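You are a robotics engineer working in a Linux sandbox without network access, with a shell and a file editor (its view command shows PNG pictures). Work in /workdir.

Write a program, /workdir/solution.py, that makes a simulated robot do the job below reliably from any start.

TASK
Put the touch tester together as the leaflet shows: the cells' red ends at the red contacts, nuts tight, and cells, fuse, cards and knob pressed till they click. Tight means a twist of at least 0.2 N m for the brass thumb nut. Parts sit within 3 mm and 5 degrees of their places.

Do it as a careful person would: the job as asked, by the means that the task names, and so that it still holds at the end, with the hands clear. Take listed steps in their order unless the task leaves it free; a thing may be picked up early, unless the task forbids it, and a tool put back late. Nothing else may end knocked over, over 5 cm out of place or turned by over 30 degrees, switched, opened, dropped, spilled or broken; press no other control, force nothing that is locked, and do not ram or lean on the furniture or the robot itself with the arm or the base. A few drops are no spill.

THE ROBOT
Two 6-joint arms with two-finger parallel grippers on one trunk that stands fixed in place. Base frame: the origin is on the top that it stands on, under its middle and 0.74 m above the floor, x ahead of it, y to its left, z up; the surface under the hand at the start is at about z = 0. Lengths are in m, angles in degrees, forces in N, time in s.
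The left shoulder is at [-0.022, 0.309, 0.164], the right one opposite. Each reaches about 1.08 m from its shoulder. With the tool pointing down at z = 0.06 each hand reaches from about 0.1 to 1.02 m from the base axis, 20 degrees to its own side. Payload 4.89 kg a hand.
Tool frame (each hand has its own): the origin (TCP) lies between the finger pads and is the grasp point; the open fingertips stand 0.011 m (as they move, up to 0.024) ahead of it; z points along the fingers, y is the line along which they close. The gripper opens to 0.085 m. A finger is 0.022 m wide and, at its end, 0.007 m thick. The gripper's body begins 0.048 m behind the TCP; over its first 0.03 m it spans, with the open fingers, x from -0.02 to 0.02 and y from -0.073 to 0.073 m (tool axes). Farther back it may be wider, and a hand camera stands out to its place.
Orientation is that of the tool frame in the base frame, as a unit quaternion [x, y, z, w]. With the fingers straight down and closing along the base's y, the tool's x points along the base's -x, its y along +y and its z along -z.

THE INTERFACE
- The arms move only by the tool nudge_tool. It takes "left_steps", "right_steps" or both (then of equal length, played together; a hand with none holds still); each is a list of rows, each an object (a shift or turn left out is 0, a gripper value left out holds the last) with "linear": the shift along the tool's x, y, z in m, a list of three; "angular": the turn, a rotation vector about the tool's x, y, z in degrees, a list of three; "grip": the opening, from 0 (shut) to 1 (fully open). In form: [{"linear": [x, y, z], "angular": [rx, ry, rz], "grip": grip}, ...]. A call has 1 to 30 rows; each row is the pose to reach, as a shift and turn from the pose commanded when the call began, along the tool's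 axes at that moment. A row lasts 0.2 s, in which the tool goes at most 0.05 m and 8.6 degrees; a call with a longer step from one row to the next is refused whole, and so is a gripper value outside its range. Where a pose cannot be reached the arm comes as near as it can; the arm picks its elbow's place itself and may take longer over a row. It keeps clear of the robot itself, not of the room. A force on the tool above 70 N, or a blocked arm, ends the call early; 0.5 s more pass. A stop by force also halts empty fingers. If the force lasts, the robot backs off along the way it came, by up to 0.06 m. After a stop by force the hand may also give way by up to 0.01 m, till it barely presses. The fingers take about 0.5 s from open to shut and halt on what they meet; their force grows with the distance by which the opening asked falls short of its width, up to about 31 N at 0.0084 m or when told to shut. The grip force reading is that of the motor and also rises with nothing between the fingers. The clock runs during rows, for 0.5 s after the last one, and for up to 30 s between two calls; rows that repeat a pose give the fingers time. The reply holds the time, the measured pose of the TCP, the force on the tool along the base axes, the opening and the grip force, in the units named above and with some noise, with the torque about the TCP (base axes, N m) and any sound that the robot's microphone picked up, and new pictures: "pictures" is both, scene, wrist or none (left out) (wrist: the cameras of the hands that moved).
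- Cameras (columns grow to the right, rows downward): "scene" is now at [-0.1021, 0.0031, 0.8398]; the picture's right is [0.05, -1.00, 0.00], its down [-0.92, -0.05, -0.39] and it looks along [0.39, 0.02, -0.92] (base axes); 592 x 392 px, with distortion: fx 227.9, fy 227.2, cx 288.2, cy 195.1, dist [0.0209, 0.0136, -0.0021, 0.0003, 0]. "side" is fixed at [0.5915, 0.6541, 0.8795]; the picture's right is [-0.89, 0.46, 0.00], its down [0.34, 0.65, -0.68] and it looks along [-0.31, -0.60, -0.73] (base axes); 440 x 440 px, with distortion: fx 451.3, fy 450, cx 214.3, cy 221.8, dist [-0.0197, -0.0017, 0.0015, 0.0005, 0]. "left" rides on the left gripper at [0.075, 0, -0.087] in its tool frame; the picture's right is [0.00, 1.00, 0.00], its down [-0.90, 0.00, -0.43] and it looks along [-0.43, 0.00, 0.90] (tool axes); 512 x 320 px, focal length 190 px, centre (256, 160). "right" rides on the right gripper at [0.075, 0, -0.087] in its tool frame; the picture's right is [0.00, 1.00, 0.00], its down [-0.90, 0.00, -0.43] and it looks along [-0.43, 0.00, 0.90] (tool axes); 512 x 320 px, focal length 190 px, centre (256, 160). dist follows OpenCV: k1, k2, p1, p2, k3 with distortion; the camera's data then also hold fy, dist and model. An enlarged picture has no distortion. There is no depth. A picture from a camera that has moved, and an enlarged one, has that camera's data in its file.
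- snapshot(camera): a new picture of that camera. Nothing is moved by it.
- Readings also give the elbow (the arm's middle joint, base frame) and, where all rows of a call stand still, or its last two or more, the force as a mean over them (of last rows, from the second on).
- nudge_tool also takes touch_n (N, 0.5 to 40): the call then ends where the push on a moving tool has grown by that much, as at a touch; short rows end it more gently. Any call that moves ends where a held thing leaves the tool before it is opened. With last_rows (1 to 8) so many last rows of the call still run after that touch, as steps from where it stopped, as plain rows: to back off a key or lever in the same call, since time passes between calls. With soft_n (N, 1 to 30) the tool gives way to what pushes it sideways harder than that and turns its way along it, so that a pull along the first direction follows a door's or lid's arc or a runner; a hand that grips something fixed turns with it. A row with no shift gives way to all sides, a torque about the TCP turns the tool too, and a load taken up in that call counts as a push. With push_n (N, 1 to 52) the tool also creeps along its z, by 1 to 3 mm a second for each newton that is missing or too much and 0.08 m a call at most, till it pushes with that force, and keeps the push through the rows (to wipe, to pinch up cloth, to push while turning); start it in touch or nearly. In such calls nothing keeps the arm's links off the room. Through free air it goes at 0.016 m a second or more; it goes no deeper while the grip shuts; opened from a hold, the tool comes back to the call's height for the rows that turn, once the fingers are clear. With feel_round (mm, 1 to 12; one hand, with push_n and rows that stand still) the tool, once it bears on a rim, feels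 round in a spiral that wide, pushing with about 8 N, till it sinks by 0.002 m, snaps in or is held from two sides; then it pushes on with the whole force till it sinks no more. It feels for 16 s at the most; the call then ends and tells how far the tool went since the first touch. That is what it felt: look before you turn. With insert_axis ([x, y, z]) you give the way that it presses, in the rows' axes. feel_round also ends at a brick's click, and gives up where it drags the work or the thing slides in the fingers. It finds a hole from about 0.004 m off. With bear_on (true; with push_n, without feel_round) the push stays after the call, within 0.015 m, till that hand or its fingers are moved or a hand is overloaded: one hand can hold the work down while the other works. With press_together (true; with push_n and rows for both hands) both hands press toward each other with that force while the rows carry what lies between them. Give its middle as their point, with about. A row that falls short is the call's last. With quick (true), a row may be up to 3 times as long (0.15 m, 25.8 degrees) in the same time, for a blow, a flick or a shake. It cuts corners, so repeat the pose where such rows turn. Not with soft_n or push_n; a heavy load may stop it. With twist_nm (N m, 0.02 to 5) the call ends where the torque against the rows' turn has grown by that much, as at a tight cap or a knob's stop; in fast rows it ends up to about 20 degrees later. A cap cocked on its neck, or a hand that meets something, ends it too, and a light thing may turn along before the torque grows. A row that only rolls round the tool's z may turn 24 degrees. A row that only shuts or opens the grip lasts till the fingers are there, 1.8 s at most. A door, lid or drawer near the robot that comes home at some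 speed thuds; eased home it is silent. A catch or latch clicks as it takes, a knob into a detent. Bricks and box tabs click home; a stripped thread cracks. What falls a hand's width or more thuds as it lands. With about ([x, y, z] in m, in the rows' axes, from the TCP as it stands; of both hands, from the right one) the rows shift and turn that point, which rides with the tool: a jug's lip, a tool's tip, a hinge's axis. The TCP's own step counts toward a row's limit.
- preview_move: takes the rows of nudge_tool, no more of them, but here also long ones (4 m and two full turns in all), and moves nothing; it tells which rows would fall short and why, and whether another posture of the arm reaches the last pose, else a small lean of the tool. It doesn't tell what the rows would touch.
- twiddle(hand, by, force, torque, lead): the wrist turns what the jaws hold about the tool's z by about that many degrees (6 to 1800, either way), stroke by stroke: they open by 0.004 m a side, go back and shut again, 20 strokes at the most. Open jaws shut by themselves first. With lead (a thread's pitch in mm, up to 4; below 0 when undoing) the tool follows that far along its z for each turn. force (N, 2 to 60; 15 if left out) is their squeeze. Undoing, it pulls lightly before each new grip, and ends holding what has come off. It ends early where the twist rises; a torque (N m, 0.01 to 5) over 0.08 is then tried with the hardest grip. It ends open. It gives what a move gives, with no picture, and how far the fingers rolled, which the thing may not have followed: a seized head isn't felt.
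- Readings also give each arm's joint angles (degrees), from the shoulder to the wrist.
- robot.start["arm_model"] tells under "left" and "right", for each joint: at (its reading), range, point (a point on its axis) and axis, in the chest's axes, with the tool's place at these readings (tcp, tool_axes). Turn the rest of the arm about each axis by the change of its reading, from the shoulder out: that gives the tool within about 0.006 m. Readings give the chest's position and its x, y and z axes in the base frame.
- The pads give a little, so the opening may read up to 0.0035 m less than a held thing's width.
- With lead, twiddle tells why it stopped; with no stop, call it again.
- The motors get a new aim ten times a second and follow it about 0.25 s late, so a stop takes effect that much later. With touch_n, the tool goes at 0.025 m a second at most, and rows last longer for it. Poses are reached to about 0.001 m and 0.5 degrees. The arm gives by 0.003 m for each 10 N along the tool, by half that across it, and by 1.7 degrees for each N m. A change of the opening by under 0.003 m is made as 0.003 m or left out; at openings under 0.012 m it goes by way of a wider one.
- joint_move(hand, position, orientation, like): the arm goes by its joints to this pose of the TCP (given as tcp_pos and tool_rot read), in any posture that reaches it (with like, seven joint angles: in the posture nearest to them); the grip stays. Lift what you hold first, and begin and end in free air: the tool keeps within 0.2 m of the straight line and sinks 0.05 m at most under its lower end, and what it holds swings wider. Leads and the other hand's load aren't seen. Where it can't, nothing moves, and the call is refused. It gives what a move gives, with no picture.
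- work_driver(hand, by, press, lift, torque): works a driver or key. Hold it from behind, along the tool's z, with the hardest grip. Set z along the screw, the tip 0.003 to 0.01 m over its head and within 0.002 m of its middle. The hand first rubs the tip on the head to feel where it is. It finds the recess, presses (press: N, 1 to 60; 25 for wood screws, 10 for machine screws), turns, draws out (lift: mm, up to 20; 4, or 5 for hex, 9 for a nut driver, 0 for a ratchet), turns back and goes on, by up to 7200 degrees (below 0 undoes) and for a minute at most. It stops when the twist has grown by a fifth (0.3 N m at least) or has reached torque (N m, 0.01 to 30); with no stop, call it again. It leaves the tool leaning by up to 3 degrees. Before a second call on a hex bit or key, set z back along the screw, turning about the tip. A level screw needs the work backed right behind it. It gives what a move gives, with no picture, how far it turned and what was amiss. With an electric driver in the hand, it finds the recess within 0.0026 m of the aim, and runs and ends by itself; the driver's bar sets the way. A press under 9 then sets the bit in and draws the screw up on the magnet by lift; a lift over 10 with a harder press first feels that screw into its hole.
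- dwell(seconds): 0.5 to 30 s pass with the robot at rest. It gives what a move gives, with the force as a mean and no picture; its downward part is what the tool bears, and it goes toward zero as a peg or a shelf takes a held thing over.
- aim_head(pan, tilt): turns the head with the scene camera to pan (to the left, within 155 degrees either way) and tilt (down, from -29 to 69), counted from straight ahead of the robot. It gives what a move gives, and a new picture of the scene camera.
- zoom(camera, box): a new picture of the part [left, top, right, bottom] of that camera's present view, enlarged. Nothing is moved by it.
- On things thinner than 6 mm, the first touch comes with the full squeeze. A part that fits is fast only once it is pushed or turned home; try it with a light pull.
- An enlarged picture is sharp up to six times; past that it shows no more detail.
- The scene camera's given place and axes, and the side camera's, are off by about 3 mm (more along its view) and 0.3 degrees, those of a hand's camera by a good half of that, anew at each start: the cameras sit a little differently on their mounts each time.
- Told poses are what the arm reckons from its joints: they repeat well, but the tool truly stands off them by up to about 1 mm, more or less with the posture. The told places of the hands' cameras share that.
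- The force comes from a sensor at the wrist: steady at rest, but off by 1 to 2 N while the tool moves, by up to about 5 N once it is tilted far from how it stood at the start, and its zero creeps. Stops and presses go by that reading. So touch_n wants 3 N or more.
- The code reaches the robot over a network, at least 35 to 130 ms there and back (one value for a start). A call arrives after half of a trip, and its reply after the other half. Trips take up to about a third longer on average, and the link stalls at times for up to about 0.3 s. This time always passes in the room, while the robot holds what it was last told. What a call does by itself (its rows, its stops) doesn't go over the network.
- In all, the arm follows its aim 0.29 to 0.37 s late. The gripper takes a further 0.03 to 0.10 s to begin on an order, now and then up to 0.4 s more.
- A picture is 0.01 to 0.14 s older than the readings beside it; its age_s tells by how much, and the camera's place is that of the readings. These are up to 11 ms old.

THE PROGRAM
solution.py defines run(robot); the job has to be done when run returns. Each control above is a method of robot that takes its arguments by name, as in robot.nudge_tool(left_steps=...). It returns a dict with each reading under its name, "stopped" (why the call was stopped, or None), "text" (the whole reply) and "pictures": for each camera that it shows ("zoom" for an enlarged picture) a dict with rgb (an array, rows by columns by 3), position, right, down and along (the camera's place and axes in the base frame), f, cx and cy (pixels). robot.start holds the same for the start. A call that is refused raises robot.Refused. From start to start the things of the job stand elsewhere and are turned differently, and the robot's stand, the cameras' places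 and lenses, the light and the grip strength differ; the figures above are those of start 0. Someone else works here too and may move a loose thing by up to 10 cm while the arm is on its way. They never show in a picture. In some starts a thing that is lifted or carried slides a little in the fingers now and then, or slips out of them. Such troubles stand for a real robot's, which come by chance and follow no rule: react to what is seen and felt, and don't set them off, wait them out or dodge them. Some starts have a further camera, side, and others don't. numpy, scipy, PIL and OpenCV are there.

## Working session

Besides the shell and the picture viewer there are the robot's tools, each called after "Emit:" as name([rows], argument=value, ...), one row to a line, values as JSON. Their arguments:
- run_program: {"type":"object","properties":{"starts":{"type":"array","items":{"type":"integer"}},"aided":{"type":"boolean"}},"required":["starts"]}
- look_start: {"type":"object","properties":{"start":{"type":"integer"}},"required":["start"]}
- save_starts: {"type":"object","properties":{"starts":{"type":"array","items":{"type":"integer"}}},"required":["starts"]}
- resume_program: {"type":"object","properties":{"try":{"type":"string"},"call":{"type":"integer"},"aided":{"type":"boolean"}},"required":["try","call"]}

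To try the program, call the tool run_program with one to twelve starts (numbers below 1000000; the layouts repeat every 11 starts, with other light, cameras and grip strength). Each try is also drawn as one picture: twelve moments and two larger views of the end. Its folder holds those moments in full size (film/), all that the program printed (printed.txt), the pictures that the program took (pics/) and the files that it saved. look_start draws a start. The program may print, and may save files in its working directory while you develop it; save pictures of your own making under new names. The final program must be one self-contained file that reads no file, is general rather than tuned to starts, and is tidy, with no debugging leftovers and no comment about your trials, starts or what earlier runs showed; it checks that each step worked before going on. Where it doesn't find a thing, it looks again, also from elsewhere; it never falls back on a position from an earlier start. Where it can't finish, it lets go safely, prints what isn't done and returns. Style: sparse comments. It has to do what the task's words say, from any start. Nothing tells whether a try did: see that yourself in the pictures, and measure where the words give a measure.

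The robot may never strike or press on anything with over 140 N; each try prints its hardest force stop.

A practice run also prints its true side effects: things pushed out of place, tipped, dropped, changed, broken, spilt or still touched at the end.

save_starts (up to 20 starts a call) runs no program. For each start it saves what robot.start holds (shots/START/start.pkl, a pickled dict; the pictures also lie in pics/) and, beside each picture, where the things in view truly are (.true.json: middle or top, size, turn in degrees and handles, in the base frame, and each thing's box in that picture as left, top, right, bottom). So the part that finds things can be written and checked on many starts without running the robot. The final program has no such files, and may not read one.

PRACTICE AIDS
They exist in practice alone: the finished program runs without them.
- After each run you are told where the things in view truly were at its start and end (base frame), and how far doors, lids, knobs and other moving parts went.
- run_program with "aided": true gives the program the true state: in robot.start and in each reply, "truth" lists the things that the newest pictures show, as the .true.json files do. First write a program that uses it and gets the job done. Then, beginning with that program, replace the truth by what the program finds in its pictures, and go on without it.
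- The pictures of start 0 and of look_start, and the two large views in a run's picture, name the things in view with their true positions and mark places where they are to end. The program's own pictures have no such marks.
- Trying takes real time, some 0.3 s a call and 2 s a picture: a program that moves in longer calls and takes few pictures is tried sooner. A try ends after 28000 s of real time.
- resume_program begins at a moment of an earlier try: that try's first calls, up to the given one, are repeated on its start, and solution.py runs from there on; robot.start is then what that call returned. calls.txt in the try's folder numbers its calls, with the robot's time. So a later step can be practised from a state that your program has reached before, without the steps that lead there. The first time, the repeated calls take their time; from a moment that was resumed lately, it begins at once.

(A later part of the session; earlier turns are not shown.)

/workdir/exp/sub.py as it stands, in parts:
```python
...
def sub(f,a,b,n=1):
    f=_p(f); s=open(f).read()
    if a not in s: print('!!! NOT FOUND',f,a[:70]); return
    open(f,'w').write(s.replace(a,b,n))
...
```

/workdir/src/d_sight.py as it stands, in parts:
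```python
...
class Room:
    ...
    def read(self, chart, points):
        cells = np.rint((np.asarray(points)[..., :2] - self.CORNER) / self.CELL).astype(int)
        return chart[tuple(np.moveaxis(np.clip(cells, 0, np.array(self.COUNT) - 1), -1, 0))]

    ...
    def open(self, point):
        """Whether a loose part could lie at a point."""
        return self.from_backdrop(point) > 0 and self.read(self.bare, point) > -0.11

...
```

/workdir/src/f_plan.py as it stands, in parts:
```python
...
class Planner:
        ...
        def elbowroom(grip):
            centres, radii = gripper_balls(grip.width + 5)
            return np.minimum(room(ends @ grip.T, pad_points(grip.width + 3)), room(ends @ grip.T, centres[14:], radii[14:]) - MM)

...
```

```bash
cd /workdir && wc -l src/*.py && cat src/f_plan.py
```

```text
   326 src/a_geom.py
   149 src/b_parts.py
   114 src/b_partskinds.py
   403 src/c_arms.py
   464 src/d_sight.py
   166 src/e_job.py
   360 src/f_plan.py
   176 src/g_work.py
   332 src/h_job.py
  2490 total


# ---------------------------------------------------------------- grips and seats

RISE = 0.05
STAGING, AWKWARD = 45, 55
TILTS = (0, 10, -10, 20, -20, 30, -30, 38, -38, 45, 52, 60)
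PAD = np.array([p for p in grid([0, *np.arange(-11, 11.1, 0.5)], [0], np.arange(0, -37.5, -0.5))
                if math.hypot(max(abs(p[0]) - 6.5, 0), max(p[2] + 4.5, 0)) < 4.6])


class Grip:
    """The tool's pose in a part's frame. The pads close along `closing` round `centre`, reach `depth` past it
    along `inward`, and are tilted about the closing line; a positive tilt has the camera on the upper side.
    `give` is how much narrower the part may become by turning between them."""

    def __init__(self, closing, inward, centre, depth, width, cost, tilt, give=0.0):
        level = frame(inward, np.cross(closing, inward))
        pad = PAD @ rot(EY * tilt).T
        pad[:, 2] += depth - pad[:, 2].max()
        section = pad[np.abs(pad[:, 2]) < 0.6, 0]
        pad[:, 0] -= (section.min() + section.max()) / 2
        R = level @ rot(EY * tilt)
        self.T = at(*(centre + level @ pad[0] - R[:, 2] * tip(width)), R)
        self.centre, self.width, self.cost = centre * MM, width, cost + max(0.1 * tilt, -0.4 * tilt)
        self.least = max(0.4 * (width - give), width - give - 4)

    def holds(self, arm):
        return self.least < arm.width < self.width + 2


def grips(*specs, tilts=TILTS):
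    return [Grip(closing * k, inward, np.array(centre, float), depth, width, cost, tilt)
            for closing, inwards, centre, depth, width, cost in specs
            for inward in inwards for k in (1, -1) for tilt in tilts]


def makeshifts(thing):
    """Grips from above, all round a thing as it lies, that will do for taking it elsewhere."""
    shape, R = thing.kind.shape, thing.T[:3, :3]
    ends = shape.points[shape.ends.T] - shape.middle
    points = np.linspace(*ends, 16).reshape(-1, 3) @ R.T / MM
    frames = [rot(EZ * (heading(R[:, np.argmin(np.abs(R[2]))]) + yaw)) for yaw in np.arange(0, 180, 7.5)]
    for offset in (0, 2, -2, 4, -4, 8, -8, 14, -14, 22, -22):
        slices = [[p[np.abs(p[:, 0] - offset) < half] for half in (7, 11)] for p in points @ frames]
        widths = np.array([np.ptp(p[:, 1]) if len(p) and p[:, 0].min() < offset < p[:, 0].max() else 99 for p, _ in slices])
        settled = widths
        for k in (1, -1) * 8:
            settled = np.where(np.roll(widths, k) < widths + 0.05, np.minimum(settled, np.roll(settled, k)), settled)
        for axes, (p, wider), width, give in zip(R.T @ frames, slices, widths, widths - settled):
            # Between slanting sides the thing would be squeezed out.
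            if width < 78 and max(wider[:, 1].max() - p[:, 1].max(), p[:, 1].min() - wider[:, 1].min()) < 1.1:
                sides = [p[np.abs(p[:, 1] - y) < 0.7] for y in (p[:, 1].min(), p[:, 1].max())]
                level, top = min(side[:, 2].mean() for side in sides), min(side[:, 2].max() for side in sides)
                deep = level - np.clip(level - points[:, 2].min() - 0.3, 0.7, 3)
                for bottom, k, tilt in itertools.product([deep] + [top - 4.5] * (top > deep + 5.5), (1, -1), (0, 20, -20, 38)):
                    depth = np.clip(level - bottom, 0.7, 3)
                    centre = shape.middle / MM + axes @ (offset, np.mean([side[:, 1].mean() for side in sides]), bottom + depth)
                    cost = 20 + 15 * (bottom > deep) + abs(offset) + 3 * give
                    yield Grip(k * axes[:, 1], -axes[:, 2], centre, depth, width, cost, tilt, give)


def fingertips(thing):
    """Places for the shut fingers just over the top of a thing as it lies."""
    R = thing.T[:3, :3]
    points = thing.kind.shape.points @ R.T / MM
    crown = points[points[:, 2] > points[:, 2].max() - 1]
    top = (crown.min(0) + crown.max(0)) / 2 * (1, 1, 0) + EZ * (points[:, 2].max() + 2)
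    for yaw, shift, tilt in itertools.product(range(0, 360, 30), [EZ * 0, *ring(0, 0, 4, 0, 4), EX * 7, EX * -7], (0, 20, -20)):
        axes = rot(EZ * (heading(R[:, np.argmin(np.abs(R[2]))]) + yaw))
        yield Grip(R.T @ axes[:, 1], -R[2], R.T @ (top + axes @ shift), 0, 0, 2 * np.linalg.norm(shift), tilt)


class Fitting:
    """How a kind of part is held and put in; lengths are given in millimetres.

    turns: leave it as it is. lying: how it is laid down. aslant: attitudes from which it topples to lie so.
    giving, taking: grips for passing it from hand to hand.
    hover, entry, inside: heights above its seat at which it is clear of the tester, meets its mouth, and is surely in.
    asides: shifts of the hand that show the seat. top: where it is pressed. push: the force that leads it in."""

    def __init__(self, grips, turns, lying, hover, entry, inside, top=None, giving=(), taking=(),
                 asides=((-30, 32), (-30, -32)), push=10.0, aslant=()):
        self.grips, self.turns, self.lying, self.giving, self.taking = grips, turns, lying, giving, taking
        self.hover, self.entry, self.inside, self.top = hover * MM, entry * MM, inside * MM, top and top * MM
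        self.asides, self.push, self.aslant = asides, push, aslant


ASLANT = [rot(EY * 28) @ R for R in (EDGEWAYS, HEADLONG, np.eye(3))]
FITTINGS = {
    "board": Fitting(grips((EY, [-EZ], (6, 0, 8), 4.5, 38.1, 0), (EY, [-EZ], (-22, 0, 8), 4.5, 38.1, 25),
                           (EX, [-EZ], (6, 0, 8), 3.5, 9.1, 15)),
                     turns(EZ, [0]), at(), 52, 7, 3.5, asides=((0, 25), (0, -25))),
    "cell": Fitting(grips((EY, [-EZ], (0, 0, 0), 6, 18, 0), (EY, [-EZ], (0, 0, 0), 3.5, 18, 10),
                          (EY, [-EZ], (16, 0, 0), 5, 18, 20), (EY, [-EZ], (-16, 0, 0), 5, 18, 20),
                          (EY, [-EZ], (25, 0, 0), 4, 18, 35), (EY, [-EZ], (-25, 0, 0), 4, 18, 35),
                          (EY, [-EZ], (0, 0, 0), 1.8, 18, 45)),
                    turns(EX, range(0, 360, 15)), at(z=9), 55, 15, 7.5, top=9, aslant=[rot(EY * 62), rot(EY * -62)]),
    "fuse": Fitting(grips((EY, [EX, -EX], (0, 0, 13.7), 2, 19, 0), (EY, [-EZ, EZ], (0, 0, 13.7), 4, 19, 0),
                          (EX, [-EZ, EZ], (0, 0, 13.7), 2, 4.6, 0), (EX, [EY, -EY], (0, 0, 14.5), 3, 4.6, 5),
                          (EZ, [EX, -EX], (0, 0, 9.9), 2.6, 19.85, 15)),
                    turns(EZ, (0, 180)), at(z=2.3, R=SIDEWAYS), 57, 8, 7, top=19.85, push=14, aslant=ASLANT,
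                    giving=grips((EY, [EX, -EX], (0, 0, 2), 2.1, 19, 0), tilts=[0])
                    + grips((EY, [EZ], (0, 0, 10), 3, 19, 0), (EY, [EZ], (0, 0, 2), 2.2, 15, 20)),
                    taking=grips((EX, [-EZ], (0, 0, 17), 2.6, 4.6, 0), tilts=[0])),
    "cover": Fitting(grips((EY, [-EZ], (0, -30, 22.5), 17, 11.6, 0), (EX, [-EZ], (0, -30, 18), 12.5, 64, 40)),
                     turns(EZ, [0]), at(), 34, 16, 6, asides=((0, 100), (0, -100), (-110, 0))),
    "nut": Fitting(grips((EY, [-EZ], (0, 0, 9.5), 5.5, 25.4, 0)), turns(EZ, range(0, 360, 15)), at(), 30, 12.5, 8.5,
                   giving=grips((EY, [EZ], (0, 0, 7.5), 2.5, 25.4, 0))
                   + grips((EY, [EX], (0, 0, -2), 4, 25.4, 0), tilts=[0]),
                   taking=grips((EX, [-EZ], (0, 0, 10.5), 3, 25.4, 0), tilts=[0])),
    "card": Fitting(grips((EX, [-EZ], (0, 0, 34), 6, 8.1, 0), (EX, [EY, -EY, EZ], (0, 0, 35), 4, 8.1, 20),
                          (EY, [-EZ, EZ], (0, 0, 34), 6, 30, 20), (EY, [EX, -EX], (0, 0, 34), 3, 30, 20)),
                    turns(EZ, (0, 180)), at(z=4.05, R=SIDEWAYS), 55, 19, 9, top=42, push=14, aslant=ASLANT,
                    giving=grips((EY, [EX, -EX], (0, 0, 22), 3, 30, 0), (EY, [EX, -EX], (0, 0, 10), 3, 30, 10), tilts=[0]),
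                    taking=grips((EX, [-EZ], (0, 0, 38), 3, 8.1, 0), tilts=[0])),
    "knob": Fitting(grips((EY, [-EZ], (0, 0, 9), 5, 21.7, 0)), turns(EZ, range(0, 360, 20)), at(), 35, 11, 9, top=16, push=14,
                    giving=grips((EY, [EZ], (0, 0, 4), 2.7, 21.7, 0))
                    + grips((EY, [EX], (0, 0, -4.5), 4, 21.7, 0), tilts=[0]),
                    taking=grips((EX, [-EZ], (0, 0, 12), 3, 21.7, 0), tilts=[0]))}


def fitting(thing):
    return FITTINGS[thing.kind.name.split()[-1]]


def pad_points(width):
    """Points on the fingers' ends, in the tool frame."""
    rim = [(x, 0) for x in (0, 3.3, 6.5)] + [(8.2, 0.35), (9.7, 1.3), (10.65, 2.8)] + [(11, z) for z in range(5, 36, 5)]
    points = [(x, y, z) for x, z in rim for y in (0, 3.3, 6.6)]
    points += [(x, y, z) for x in (0, 3.5, 7) for y, z in ((11.55, 6.4), (13.55, 11.4), (13.55, 18), (13.55, 25))]
    points = np.array(points) * (1, 1, -1) + (0, width / 2, tip(width))
    return np.vstack([points * (i, j, 1) for i in (-1, 1) for j in (-1, 1)]) * MM


class Reach:
    """A way down to a part's pose with a grip: how awkward it is, the tool's pose there, and the opening."""

    def __init__(self, cost, T, opening, part):
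        self.cost, self.T, self.opening, self.part = cost, T, opening, part


def covered(points, T, opening):
    """The share of some points that lie in the way of the fingers."""
    x, y, z = (apply(inv(T), points) / MM).T
    return np.mean((np.abs(x) < 11.5) & (np.abs(np.abs(y) - opening / 2 - 6.5) < 7.5) & (z < tip(opening) + 0.5))


def lean(T):
    return np.degrees(np.arccos(np.clip(-T[..., 2, 2], -1, 1)))


def reach(arm, thing, grip, places, rise, aboard=False):
    """The best way in which an arm can hold a thing by a grip at one of some poses, and go `rise` straight up."""
    places = np.array(places)
    tools = places @ grip.T
    columns = np.repeat(tools[:, None], 5, axis=1)
    columns[:, :, 2, 3] += (0, 0.005, 0.012, 0.025, rise)
    joints = arm.chain.solve(columns).reshape(-1, 5, 6)
    spare = np.minimum(joints - LOWEST, HIGHEST - joints).min((1, 2))
    costs = lean(tools) * (1 if aboard else 0.4) + 60 * np.abs(tools[:, 2, 1]) + 0.03 * np.abs(joints[:, 0, 5])
    costs += 1.2 * np.maximum(0, 10 - spare) + 80 * max(0.0, math.dist(tools[0, :2, 3], arm.chain.base[:2]) - 0.62)
    good = (spare > 2) & (lean(tools) < 66) & (np.abs(tools[:, 2, 1]) < 0.55)
    best = None
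    for k, play in itertools.product(np.argsort(np.where(good, costs, 1e9))[:good.sum()], (7, 4, 2.5)):
        cost, opening = costs[k] + 3 * (7 - play), min(grip.width + 2 * play, 85)
        if best and cost > best.cost - 1:
            continue
        pads = np.vstack([apply(T, pad_points(opening)) for T in columns[k, :3]] + [apply(tools[k], pad_points(grip.width))])
        tight = arm.room.distance(pads + EZ * 2 * MM, (thing, Room.RESTS, Room.TABLE)).min()
        if tight < 0.7 * MM or pads[:, 2].min() < -0.5 * MM or \
                Thing(thing.kind, places[k]).distance(pads[:len(pads) // 4]).min() < 0.5 * MM:
            continue
        own = arm.own_gaps(joints[k], opening, None, arm.other.at_home).min()
        links = arm.room_gaps(joints[k], opening, skip=(thing, Room.RESTS), pads=False).min()
        tight = min(tight, links - 1 * MM)
        if tight > 0.7 * MM and own > 0:
            sunk = 0.0 if aboard else max(0.0, -arm.room.from_rests(pads).min())
            cost += 12 * np.maximum(0, 1 - np.array([tight / 0.004, own / 0.015, links / 0.012])).sum()
            cost += 20 * (sunk > 0) + 6 * sunk / MM + sum(200 * covered(bump, tools[k], opening) for bump in thing.bumps)
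            if not best or cost < best.cost:
                best = Reach(cost, tools[k], opening, places[k])
    return best


class Plan:
    """One arm takes a thing and puts it at its seat, lays it down elsewhere, passes it on with the grip `meeting`,
    or slides it under its fingertips to the pose `slide`."""

    def __init__(self, arm, grip, take, put=None, staging=False, meeting=None, slide=None, cost=0.0):
        self.arm, self.grip, self.take, self.put = arm, grip, take, put
        self.staging, self.meeting, self.slide = staging, meeting, slide
        self.cost = cost + grip.cost + take.cost + (put.cost if put else 0)


class Planner:
    """Ways to get a thing to a seat; `tried` counts the vain tries by arm and by arm and grip."""

    def __init__(self, arms, thing, seat, tried):
        self.arms, self.room, self.thing, self.how = arms, arms[0].room, thing, fitting(thing)
        self.seat, self.tried, self.puts = seat, tried, {}

    def put(self, arm, grip):
        if (arm, grip) not in self.puts:
            places = shifted(self.seat, EZ * self.how.inside / 2) @ self.how.turns
            places = places[lean(places @ grip.T) < 32]
            self.puts[arm, grip] = len(places) and reach(arm, self.thing, grip, places, self.how.hover, True)
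        return self.puts[arm, grip]

    def take(self, arm, grip, T, turned=True):
        way = reach(arm, self.thing, grip, T @ self.how.turns if turned else [T], RISE)
        if way and T is self.thing.T:
            way.cost += 12 * self.tried[arm, grip] + 20 * self.tried[arm]
        return way

    def direct(self, T):
        plans = []
        for grip, arm in itertools.product(sorted(self.how.grips, key=lambda g: g.cost), self.arms):
            if grip.cost + lean(self.seat @ self.how.turns @ grip.T).min() < min([p.cost for p in plans], default=1e9) + 5:
                take = self.put(arm, grip) and self.take(arm, grip, T)
                if take:
                    plans.append(Plan(arm, grip, take, self.put(arm, grip)))
        return plans

    def passed(self, T):
        plans = []
        for arm, grip in itertools.product(self.arms, self.how.giving):
            take = self.take(arm, grip, T)
            for second in self.how.taking if take else ():
                put = self.put(arm.other, second)
                if put and apart(grip, second):
                    plans.append(Plan(arm, grip, take, put, meeting=second, cost=20))
        return plans

    def spots(self, lying):
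        """Poses in which the thing could lie clear of everything, the handiest first."""
        thing = self.thing
        lying = shifted(lying, -apply(lying, thing.kind.shape.middle) * (1, 1, 0))
        corners = apply(lying, thing.kind.shape.points)
        footprint = grid(*[np.linspace(corners[:, k].min(), corners[:, k].max(), 7) for k in (0, 1)], [0.01])
        poses = np.array([flat(p, yaw) for p in grid(np.arange(0.03, 0.43, 0.03), np.arange(-0.45, 0.5, 0.03), [0])
                          for yaw in range(0, 360, 30)])
        clear = self.room.read(self.room.vacant(thing), placed(poses, footprint)).min(1)
        radii = np.array([np.linalg.norm((poses[:, :3, 3] - arm.chain.base)[:, :2], axis=1) for arm in self.arms])
        costs = np.maximum(0, 0.33 - radii.min(0)) + np.maximum(0, poses[:, 0, 3] - 0.35) - np.minimum(clear, 0.06)
        costs += 0.05 * np.linalg.norm(poses[:, :3, 3] - thing.middle, axis=1) + 0.02 * np.random.default_rng(0).random(len(costs))
        return poses[np.argsort(np.where(clear > 0.008, costs, 9))[:min(40, np.sum(clear > 0.008))]] @ lying

    def takes(self, T):
        """Ways to take the thing up, whatever is to follow."""
        plans = [Plan(arm, grip, take, staging=True) for arm in self.arms for grip in self.how.grips
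                 if (take := self.take(arm, grip, T))]
        chance = np.random.default_rng(self.tried.total())
        for grip in sorted(makeshifts(self.thing), key=lambda g: g.cost + 3 * self.tried.total() * chance.random()):
            if sum(plan.cost < grip.cost + 25 for plan in plans) > 7:
                break
            pads = apply(T @ grip.T, pad_points(grip.width + 5)) + EZ * 2 * MM
            if self.room.distance(pads, (self.thing, Room.RESTS, Room.TABLE)).min() > 0:
                plans += [Plan(arm, grip, take, staging=True) for arm in self.arms if (take := self.take(arm, grip, T, False))]
        return sorted(plans, key=lambda p: p.cost)

    def staged(self, takes, limit):
        plans = []
        for spot in self.spots(self.how.lying) if takes else ():
            for first in takes[:12]:
                put = first.cost + STAGING < limit and self.take(first.arm, first.grip, shifted(spot, EZ * 0.3 * MM))
                onward = put and min(self.direct(spot) + self.passed(spot), key=lambda p: p.cost, default=None)
                if onward:
                    plans.append(Plan(first.arm, first.grip, first.take, put, staging=True, cost=STAGING + onward.cost))
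                if put:
                    break
            if len(plans) > 3:
                break
        return plans

    def berths(self, arm, grip):
        """Ways to lay down a thing that is held by a grip: as it should lie, aslant so that it topples, or anyhow."""
        kind = self.thing.kind
        aslant = [shifted(kind.grounded(R), EZ * 2 * MM) for R in self.how.aslant]
        anyhow = [kind.grounded(R) for R in [T[:3, :3] for T in kind.rests] + [DOWN @ grip.T[:3, :3].T]]
        for rest in [self.how.lying, *aslant, *anyhow]:
            yield from filter(None, (self.take(arm, grip, spot) for spot in self.spots(rest)))

    def slides(self):
        """Ways to slide a small thing along its floor to where there is more room to grip it."""
        thing, T, middle = self.thing, self.thing.T, self.thing.middle
        floor = floor_under(middle, self.room.things)
        if not thing.kind.core or apply(T, thing.kind.hull)[:, 2].min() > floor + 2 * MM:
            return

        def room(poses, points, radii=0.0):
            points = placed(poses, points)
            points[..., 2] = np.maximum(points[..., 2], floor + 3.5 * MM)
            return (self.room.distance(points.reshape(-1, 3), (thing, Room.TABLE)).reshape(len(poses), -1) - radii).min(1)

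        def elbowroom(grip):
            centres, radii = gripper_balls(grip.width + 5)
            return np.minimum(room(ends @ grip.T, pad_points(grip.width + 3)), room(ends @ grip.T, centres[14:], radii[14:]) - MM)

        moves = grid((0, 4, 8, 13, 19, 26, 35), heading(self.seat[:3, 0]) + np.arange(0, 360, 30), (0, 25, -25, 50, -50))
        if thing.kind.axis is not None and abs(T[2, :3] @ thing.kind.axis) < 0.5:  # it would roll from under the fingers
            moves = grid(range(0, 50, 2), heading(T[:3, :3] @ thing.kind.axis) + np.array([0, 180]), [0])
        ends = np.array([flat(middle + rot(EZ * a) @ EX * r * MM, turn) @ shifted(T, -middle) for r, a, turn in moves])
        plain = sorted((grip for grip in makeshifts(thing) if lean(T @ grip.T) < 1), key=lambda g: g.cost)[:20:2]
        gains = np.max([elbowroom(grip) for grip in plain], axis=0)
        good = gains > max(1.3 * MM, gains[0] + 1 * MM)
        costs = moves[:, 0] + 0.2 * np.abs(moves[:, 2]) - 10 * np.minimum(gains / MM, 3.4)
        paths = [between(T, ends[k], 12) for k in np.argsort(np.where(good, costs, 1e9))[:good.sum()]]
        paths = [path for path in paths if (gaps := room(path, thing.kind.shape.points)).min() > min(0, gaps[0]) - 0.5 * MM]
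        for path, grip in itertools.product(paths[:8], sorted(fingertips(thing), key=lambda g: g.cost)):
            if room(path @ grip.T, pad_points(0) + EZ * MM).min() > 0.5 * MM:
                for arm in self.arms:
                    take, put = (reach(arm, thing, grip, [place], RISE) for place in path[[0, -1]])
                    if take and put and np.abs(np.diff(arm.chain.solve([take.T, put.T]), axis=0)).max() < 90:
                        yield Plan(arm, grip, take, put, slide=path[-1])

    def best(self):
        T = self.thing.T
        plans = self.direct(T)
        if min([p.cost for p in plans], default=1e9) > STAGING:
            plans += self.passed(T)
        limit = min([p.cost for p in plans], default=1e9)
        if limit > STAGING + 30:
            takes = self.takes(T)
            plans = plans + self.staged(takes, limit - 15) or takes
        plan = min(plans, key=lambda p: p.cost, default=None)
        if plan is None or plan.grip.cost + plan.take.cost > AWKWARD + 25 * self.tried["slide"]:
            return min(itertools.islice(self.slides(), 8), key=lambda p: p.cost, default=plan)
        return plan


def apart(first, second):
    """Whether two hands can hold a thing at once."""
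    between_tools = inv(first.T) @ second.T
    (a, ra), (b, rb) = gripper_balls(first.width + 8), gripper_balls(second.width + 8)
    gaps = np.linalg.norm(a[:, None] - apply(between_tools, b), axis=-1) - ra[:, None] - rb
    pads = finger_shape(first.width).distance(apply(between_tools, pad_points(second.width)))
    return pads.min() > 1.2 * MM and min(gaps[14:].min(), gaps[:, 14:].min()) > 3 * MM


def meetings(giver, held, grip):
    """Tool poses of both hands at which the giver's load can be taken over with a grip, the best first."""
    taker = giver.other
    toward = heading(giver.chain.base - taker.chain.base)
    axes = [frame(rot(EZ * (toward + swing)) @ rot(EY * -tilt) @ -EZ, EX) @ rot(EZ * roll)
            for tilt in (20, 45, 70, 95) for swing in (-30, 0, 30) for roll in range(0, 360, 30)]
    spots = grid((0.22, 0.29, 0.36), np.arange(-0.2, 0.21, 0.1), (0.14, 0.2, 0.27))
    takers = np.array([pose(p, R) for p in spots for R in axes])
    givers = takers @ inv(grip.T) @ inv(held)
    paths = [np.stack([T, T @ at(z=-55)], 1) for T in (givers, takers)]
    joints = [arm.chain.solve(path).reshape(-1, 2, 6) for arm, path in zip((giver, taker), paths)]
    spare = np.min([np.minimum(q - LOWEST, HIGHEST - q).min((1, 2)) for q in joints], axis=0)
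    costs = np.maximum(lean(givers), lean(takers)) + 2 * np.maximum(0, 20 - spare) + 200 * takers[:, 2, 3]
    costs += 20 * (giver.room.read(giver.room.bare, takers[:, :3, 3]) < 0.03)
    for k in np.argsort(np.where(spare > 4, costs, 1e9))[:min(300, np.sum(spare > 4))]:
        hands = list(zip((giver, taker), (q[k] for q in joints), (giver.width + 8, grip.width + 8)))
        bodies = [arm.body(q[:1], width) for arm, q, width in hands]
        if all(arm.own_gaps(q, width, None, body, True).min() > 0.004 and arm.room_gaps(q, width).min() > 0.02
               for (arm, q, width), body in zip(hands, bodies[::-1])):
            yield givers[k], takers[k]
```

```bash
cd /workdir && cat exp/sub.py && python - <<'E'
exec(open('exp/sub.py').read())
sub(F,"[deep] + [top - 4.5] * (top > deep + 5.5)","(deep, top - 4.5) if top > deep + 5.5 else (deep,)")
sub(F,"""        gains = np.max([elbowroom(grip) for grip in plain], axis=0)
""","""        gains = np.max([np.zeros(len(ends)) - 1, *map(elbowroom, plain)], axis=0)
""")
E
cat exp/q5.py; cat build.sh; (timeout 550 python exp/q5.py cell 037_start67/s2.st 037_start69/s2.st > /tmp/q0 2>&1 & timeout 550 python exp/q5.py top 034_start57/s3.st > /tmp/q1 2>&1; wait); cat /tmp/q0 /tmp/q1
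```

```text
import glob as _g
def _p(f): return _g.glob('/workdir/src/'+f.replace('src/','')+'*')[0]
def sub(f,a,b,n=1):
    f=_p(f); s=open(f).read()
    if a not in s: print('!!! NOT FOUND',f,a[:70]); return
    open(f,'w').write(s.replace(a,b,n))
def between(f,a,b,new):
    f=_p(f); s=open(f).read()
    if a not in s or (b and b not in s[s.index(a):]): print('!!! NOT FOUND',f,a[:70]); return
    i=s.index(a); j=s.index(b,i) if b else len(s); open(f,'w').write(s[:i]+new+s[j:])
A,P,K,C,D,E_,F,G,H='a_','b_parts.py','b_partskinds','c_','d_','e_','f_','g_','h_'
exec(open('/workdir/exp/off.py').read())
def say(p): return p and ('slide' if p.slide is not None else 'stage' if p.staging else 'pass' if p.meeting else 'direct', p.arm.name, 'w%.1f' % p.grip.width, 'g%.0f t%.0f lean %.0f' % (p.grip.cost, p.take.cost, lean(p.take.T)))
def world(state,name):
    room,arms=stateworld(state)
    for a in arms: a.T=a.aim=a.home.copy()
    ch=[t for t in room.things if t.kind.name=='chassis'][0]; kind=KINDS[name]; seat=ch.T@[s for k,s in STEPS if k==name][0]
    for t in [t for t in room.things if t.kind is kind and t.seat is None][:1]: room.remove(t)
    return room,arms,ch,kind,seat
if sys.argv[1]=='cell':
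  for state in sys.argv[2:]:
    room,arms,ch,kind,seat=world(state,'cell')
    for x,y in ((58,-74),(32,-77),(-62,-78),(5,-75),(-45,-76)):
        t=Thing(kind,ch.T@at(x,y,17)); out=[]; t0=time.time()
        for k in range(3):
            room.add(t); p=Planner(arms,t,seat,collections.Counter()).best(); room.remove(t); out.append(say(p))
            if not p or p.slide is None: break
            t.T=p.slide; out.append((apply(inv(ch.T),t.T[:3,3])*1000).round().tolist())
        print(state,x,y,out,'%.0fs'%(time.time()-t0),flush=True)
else:
  for name in ('fuse','red card','cell'):
    room,arms,ch,kind,seat=world(sys.argv[2],name)
    for R in (EDGEWAYS,HEADLONG) if name!='cell' else [SIDEWAYS]:
      for where in ((-10,-25,8),(0,-160,0)):
        t=Thing(kind,ch.T@at(*where)@flat((0,0,0),20)@shifted(kind.grounded(R),-apply(kind.grounded(R),kind.shape.middle)*(1,1,0))); room.add(t); t0=time.time()
        P=Planner(arms,t,seat,collections.Counter()); p=P.best(); room.remove(t)
        w=p and p.staging and (p.put or next(P.berths(p.arm,p.grip),None))
        print(name,R[2].round(),where,say(p),w and (w.part[2,:3].round(2),round(lean(w.T)),w.opening),'%.0fs'%(time.time()-t0),flush=True)
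#!/bin/sh
# build.sh [extra files]  -> solution.py
cat src/[a-z]_*.py "$@" > solution.py && python -c "import ast;ast.parse(open('solution.py').read())" && wc -l solution.py
037_start67/s2.st 58 -74 [('slide', 'right', 'w0.0', 'g0 t7 lean 0'), [52.0, -74.0, 17.0], ('stage', 'right', 'w64.3', 'g20 t22 lean 0')] 18s
037_start67/s2.st 32 -77 [('stage', 'right', 'w64.3', 'g37 t10 lean 0')] 10s
037_start67/s2.st -62 -78 [('slide', 'right', 'w0.0', 'g8 t12 lean 0'), [-52.0, -78.0, 17.0], ('stage', 'left', 'w64.3', 'g24 t26 lean 0')] 18s
037_start67/s2.st 5 -75 [('stage', 'right', 'w64.3', 'g35 t10 lean 0')] 9s
037_start67/s2.st -45 -76 [('stage', 'left', 'w64.3', 'g37 t13 lean 0')] 9s
037_start69/s2.st 58 -74 [('slide', 'right', 'w0.0', 'g0 t7 lean 0'), [52.0, -74.0, 17.0], ('stage', 'right', 'w64.2', 'g20 t20 lean 0')] 13s
037_start69/s2.st 32 -77 [('stage', 'right', 'w64.2', 'g37 t11 lean 0')] 7s
037_start69/s2.st -62 -78 [('slide', 'left', 'w0.0', 'g8 t7 lean 0'), [-52.0, -78.0, 17.0], ('stage', 'left', 'w64.2', 'g24 t23 lean 0')] 16s
037_start69/s2.st 5 -75 [('stage', 'left', 'w64.2', 'g35 t11 lean 0')] 8s
037_start69/s2.st -45 -76 [('stage', 'left', 'w64.2', 'g37 t10 lean 0')] 8s
fuse [0. 1. 0.] (-10, -25, 8) ('stage', 'left', 'w4.6', 'g8 t35 lean 30') (array([-0.47,  0.88,  0.  ]), 40, 18.6) 2s
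fuse [0. 1. 0.] (0, -160, 0) ('stage', 'left', 'w4.6', 'g5 t3 lean 0') (array([-0.47,  0.88,  0.  ]), 28, 18.6) 2s
fuse [ 0.  0. -1.] (-10, -25, 8) ('pass', 'left', 'w15.0', 'g20 t7 lean 0') False 1s
fuse [ 0.  0. -1.] (0, -160, 0) ('pass', 'left', 'w19.0', 'g0 t0 lean 0') False 1s
red card [0. 1. 0.] (-10, -25, 8) ('stage', 'left', 'w42.1', 'g20 t8 lean 0') (array([-0.47,  0.88,  0.  ]), 28, np.float64(56.069387310810896)) 1s
red card [0. 1. 0.] (0, -160, 0) ('stage', 'left', 'w8.1', 'g20 t3 lean 0') (array([-0.47,  0.88,  0.  ]), 28, 22.1) 2s
red card [ 0.  0. -1.] (-10, -25, 8) ('stage', 'right', 'w8.1', 'g20 t20 lean 0') (array([ 0.47, -0.  , -0.88]), 28, 13.1) 2s
red card [ 0.  0. -1.] (0, -160, 0) ('stage', 'left', 'w30.0', 'g20 t0 lean 0') (array([ 0.47, -0.  , -0.88]), 28, 44) 2s
cell [-1.  0.  0.] (-10, -25, 8) ('stage', 'right', 'w18.0', 'g5 t17 lean 38') (array([0., 0., 1.]), 52, 32) 7s
cell [-1.  0.  0.] (0, -160, 0) ('stage', 'right', 'w18.0', 'g5 t19 lean 38') (array([0., 0., 1.]), 52, 32) 8s
```

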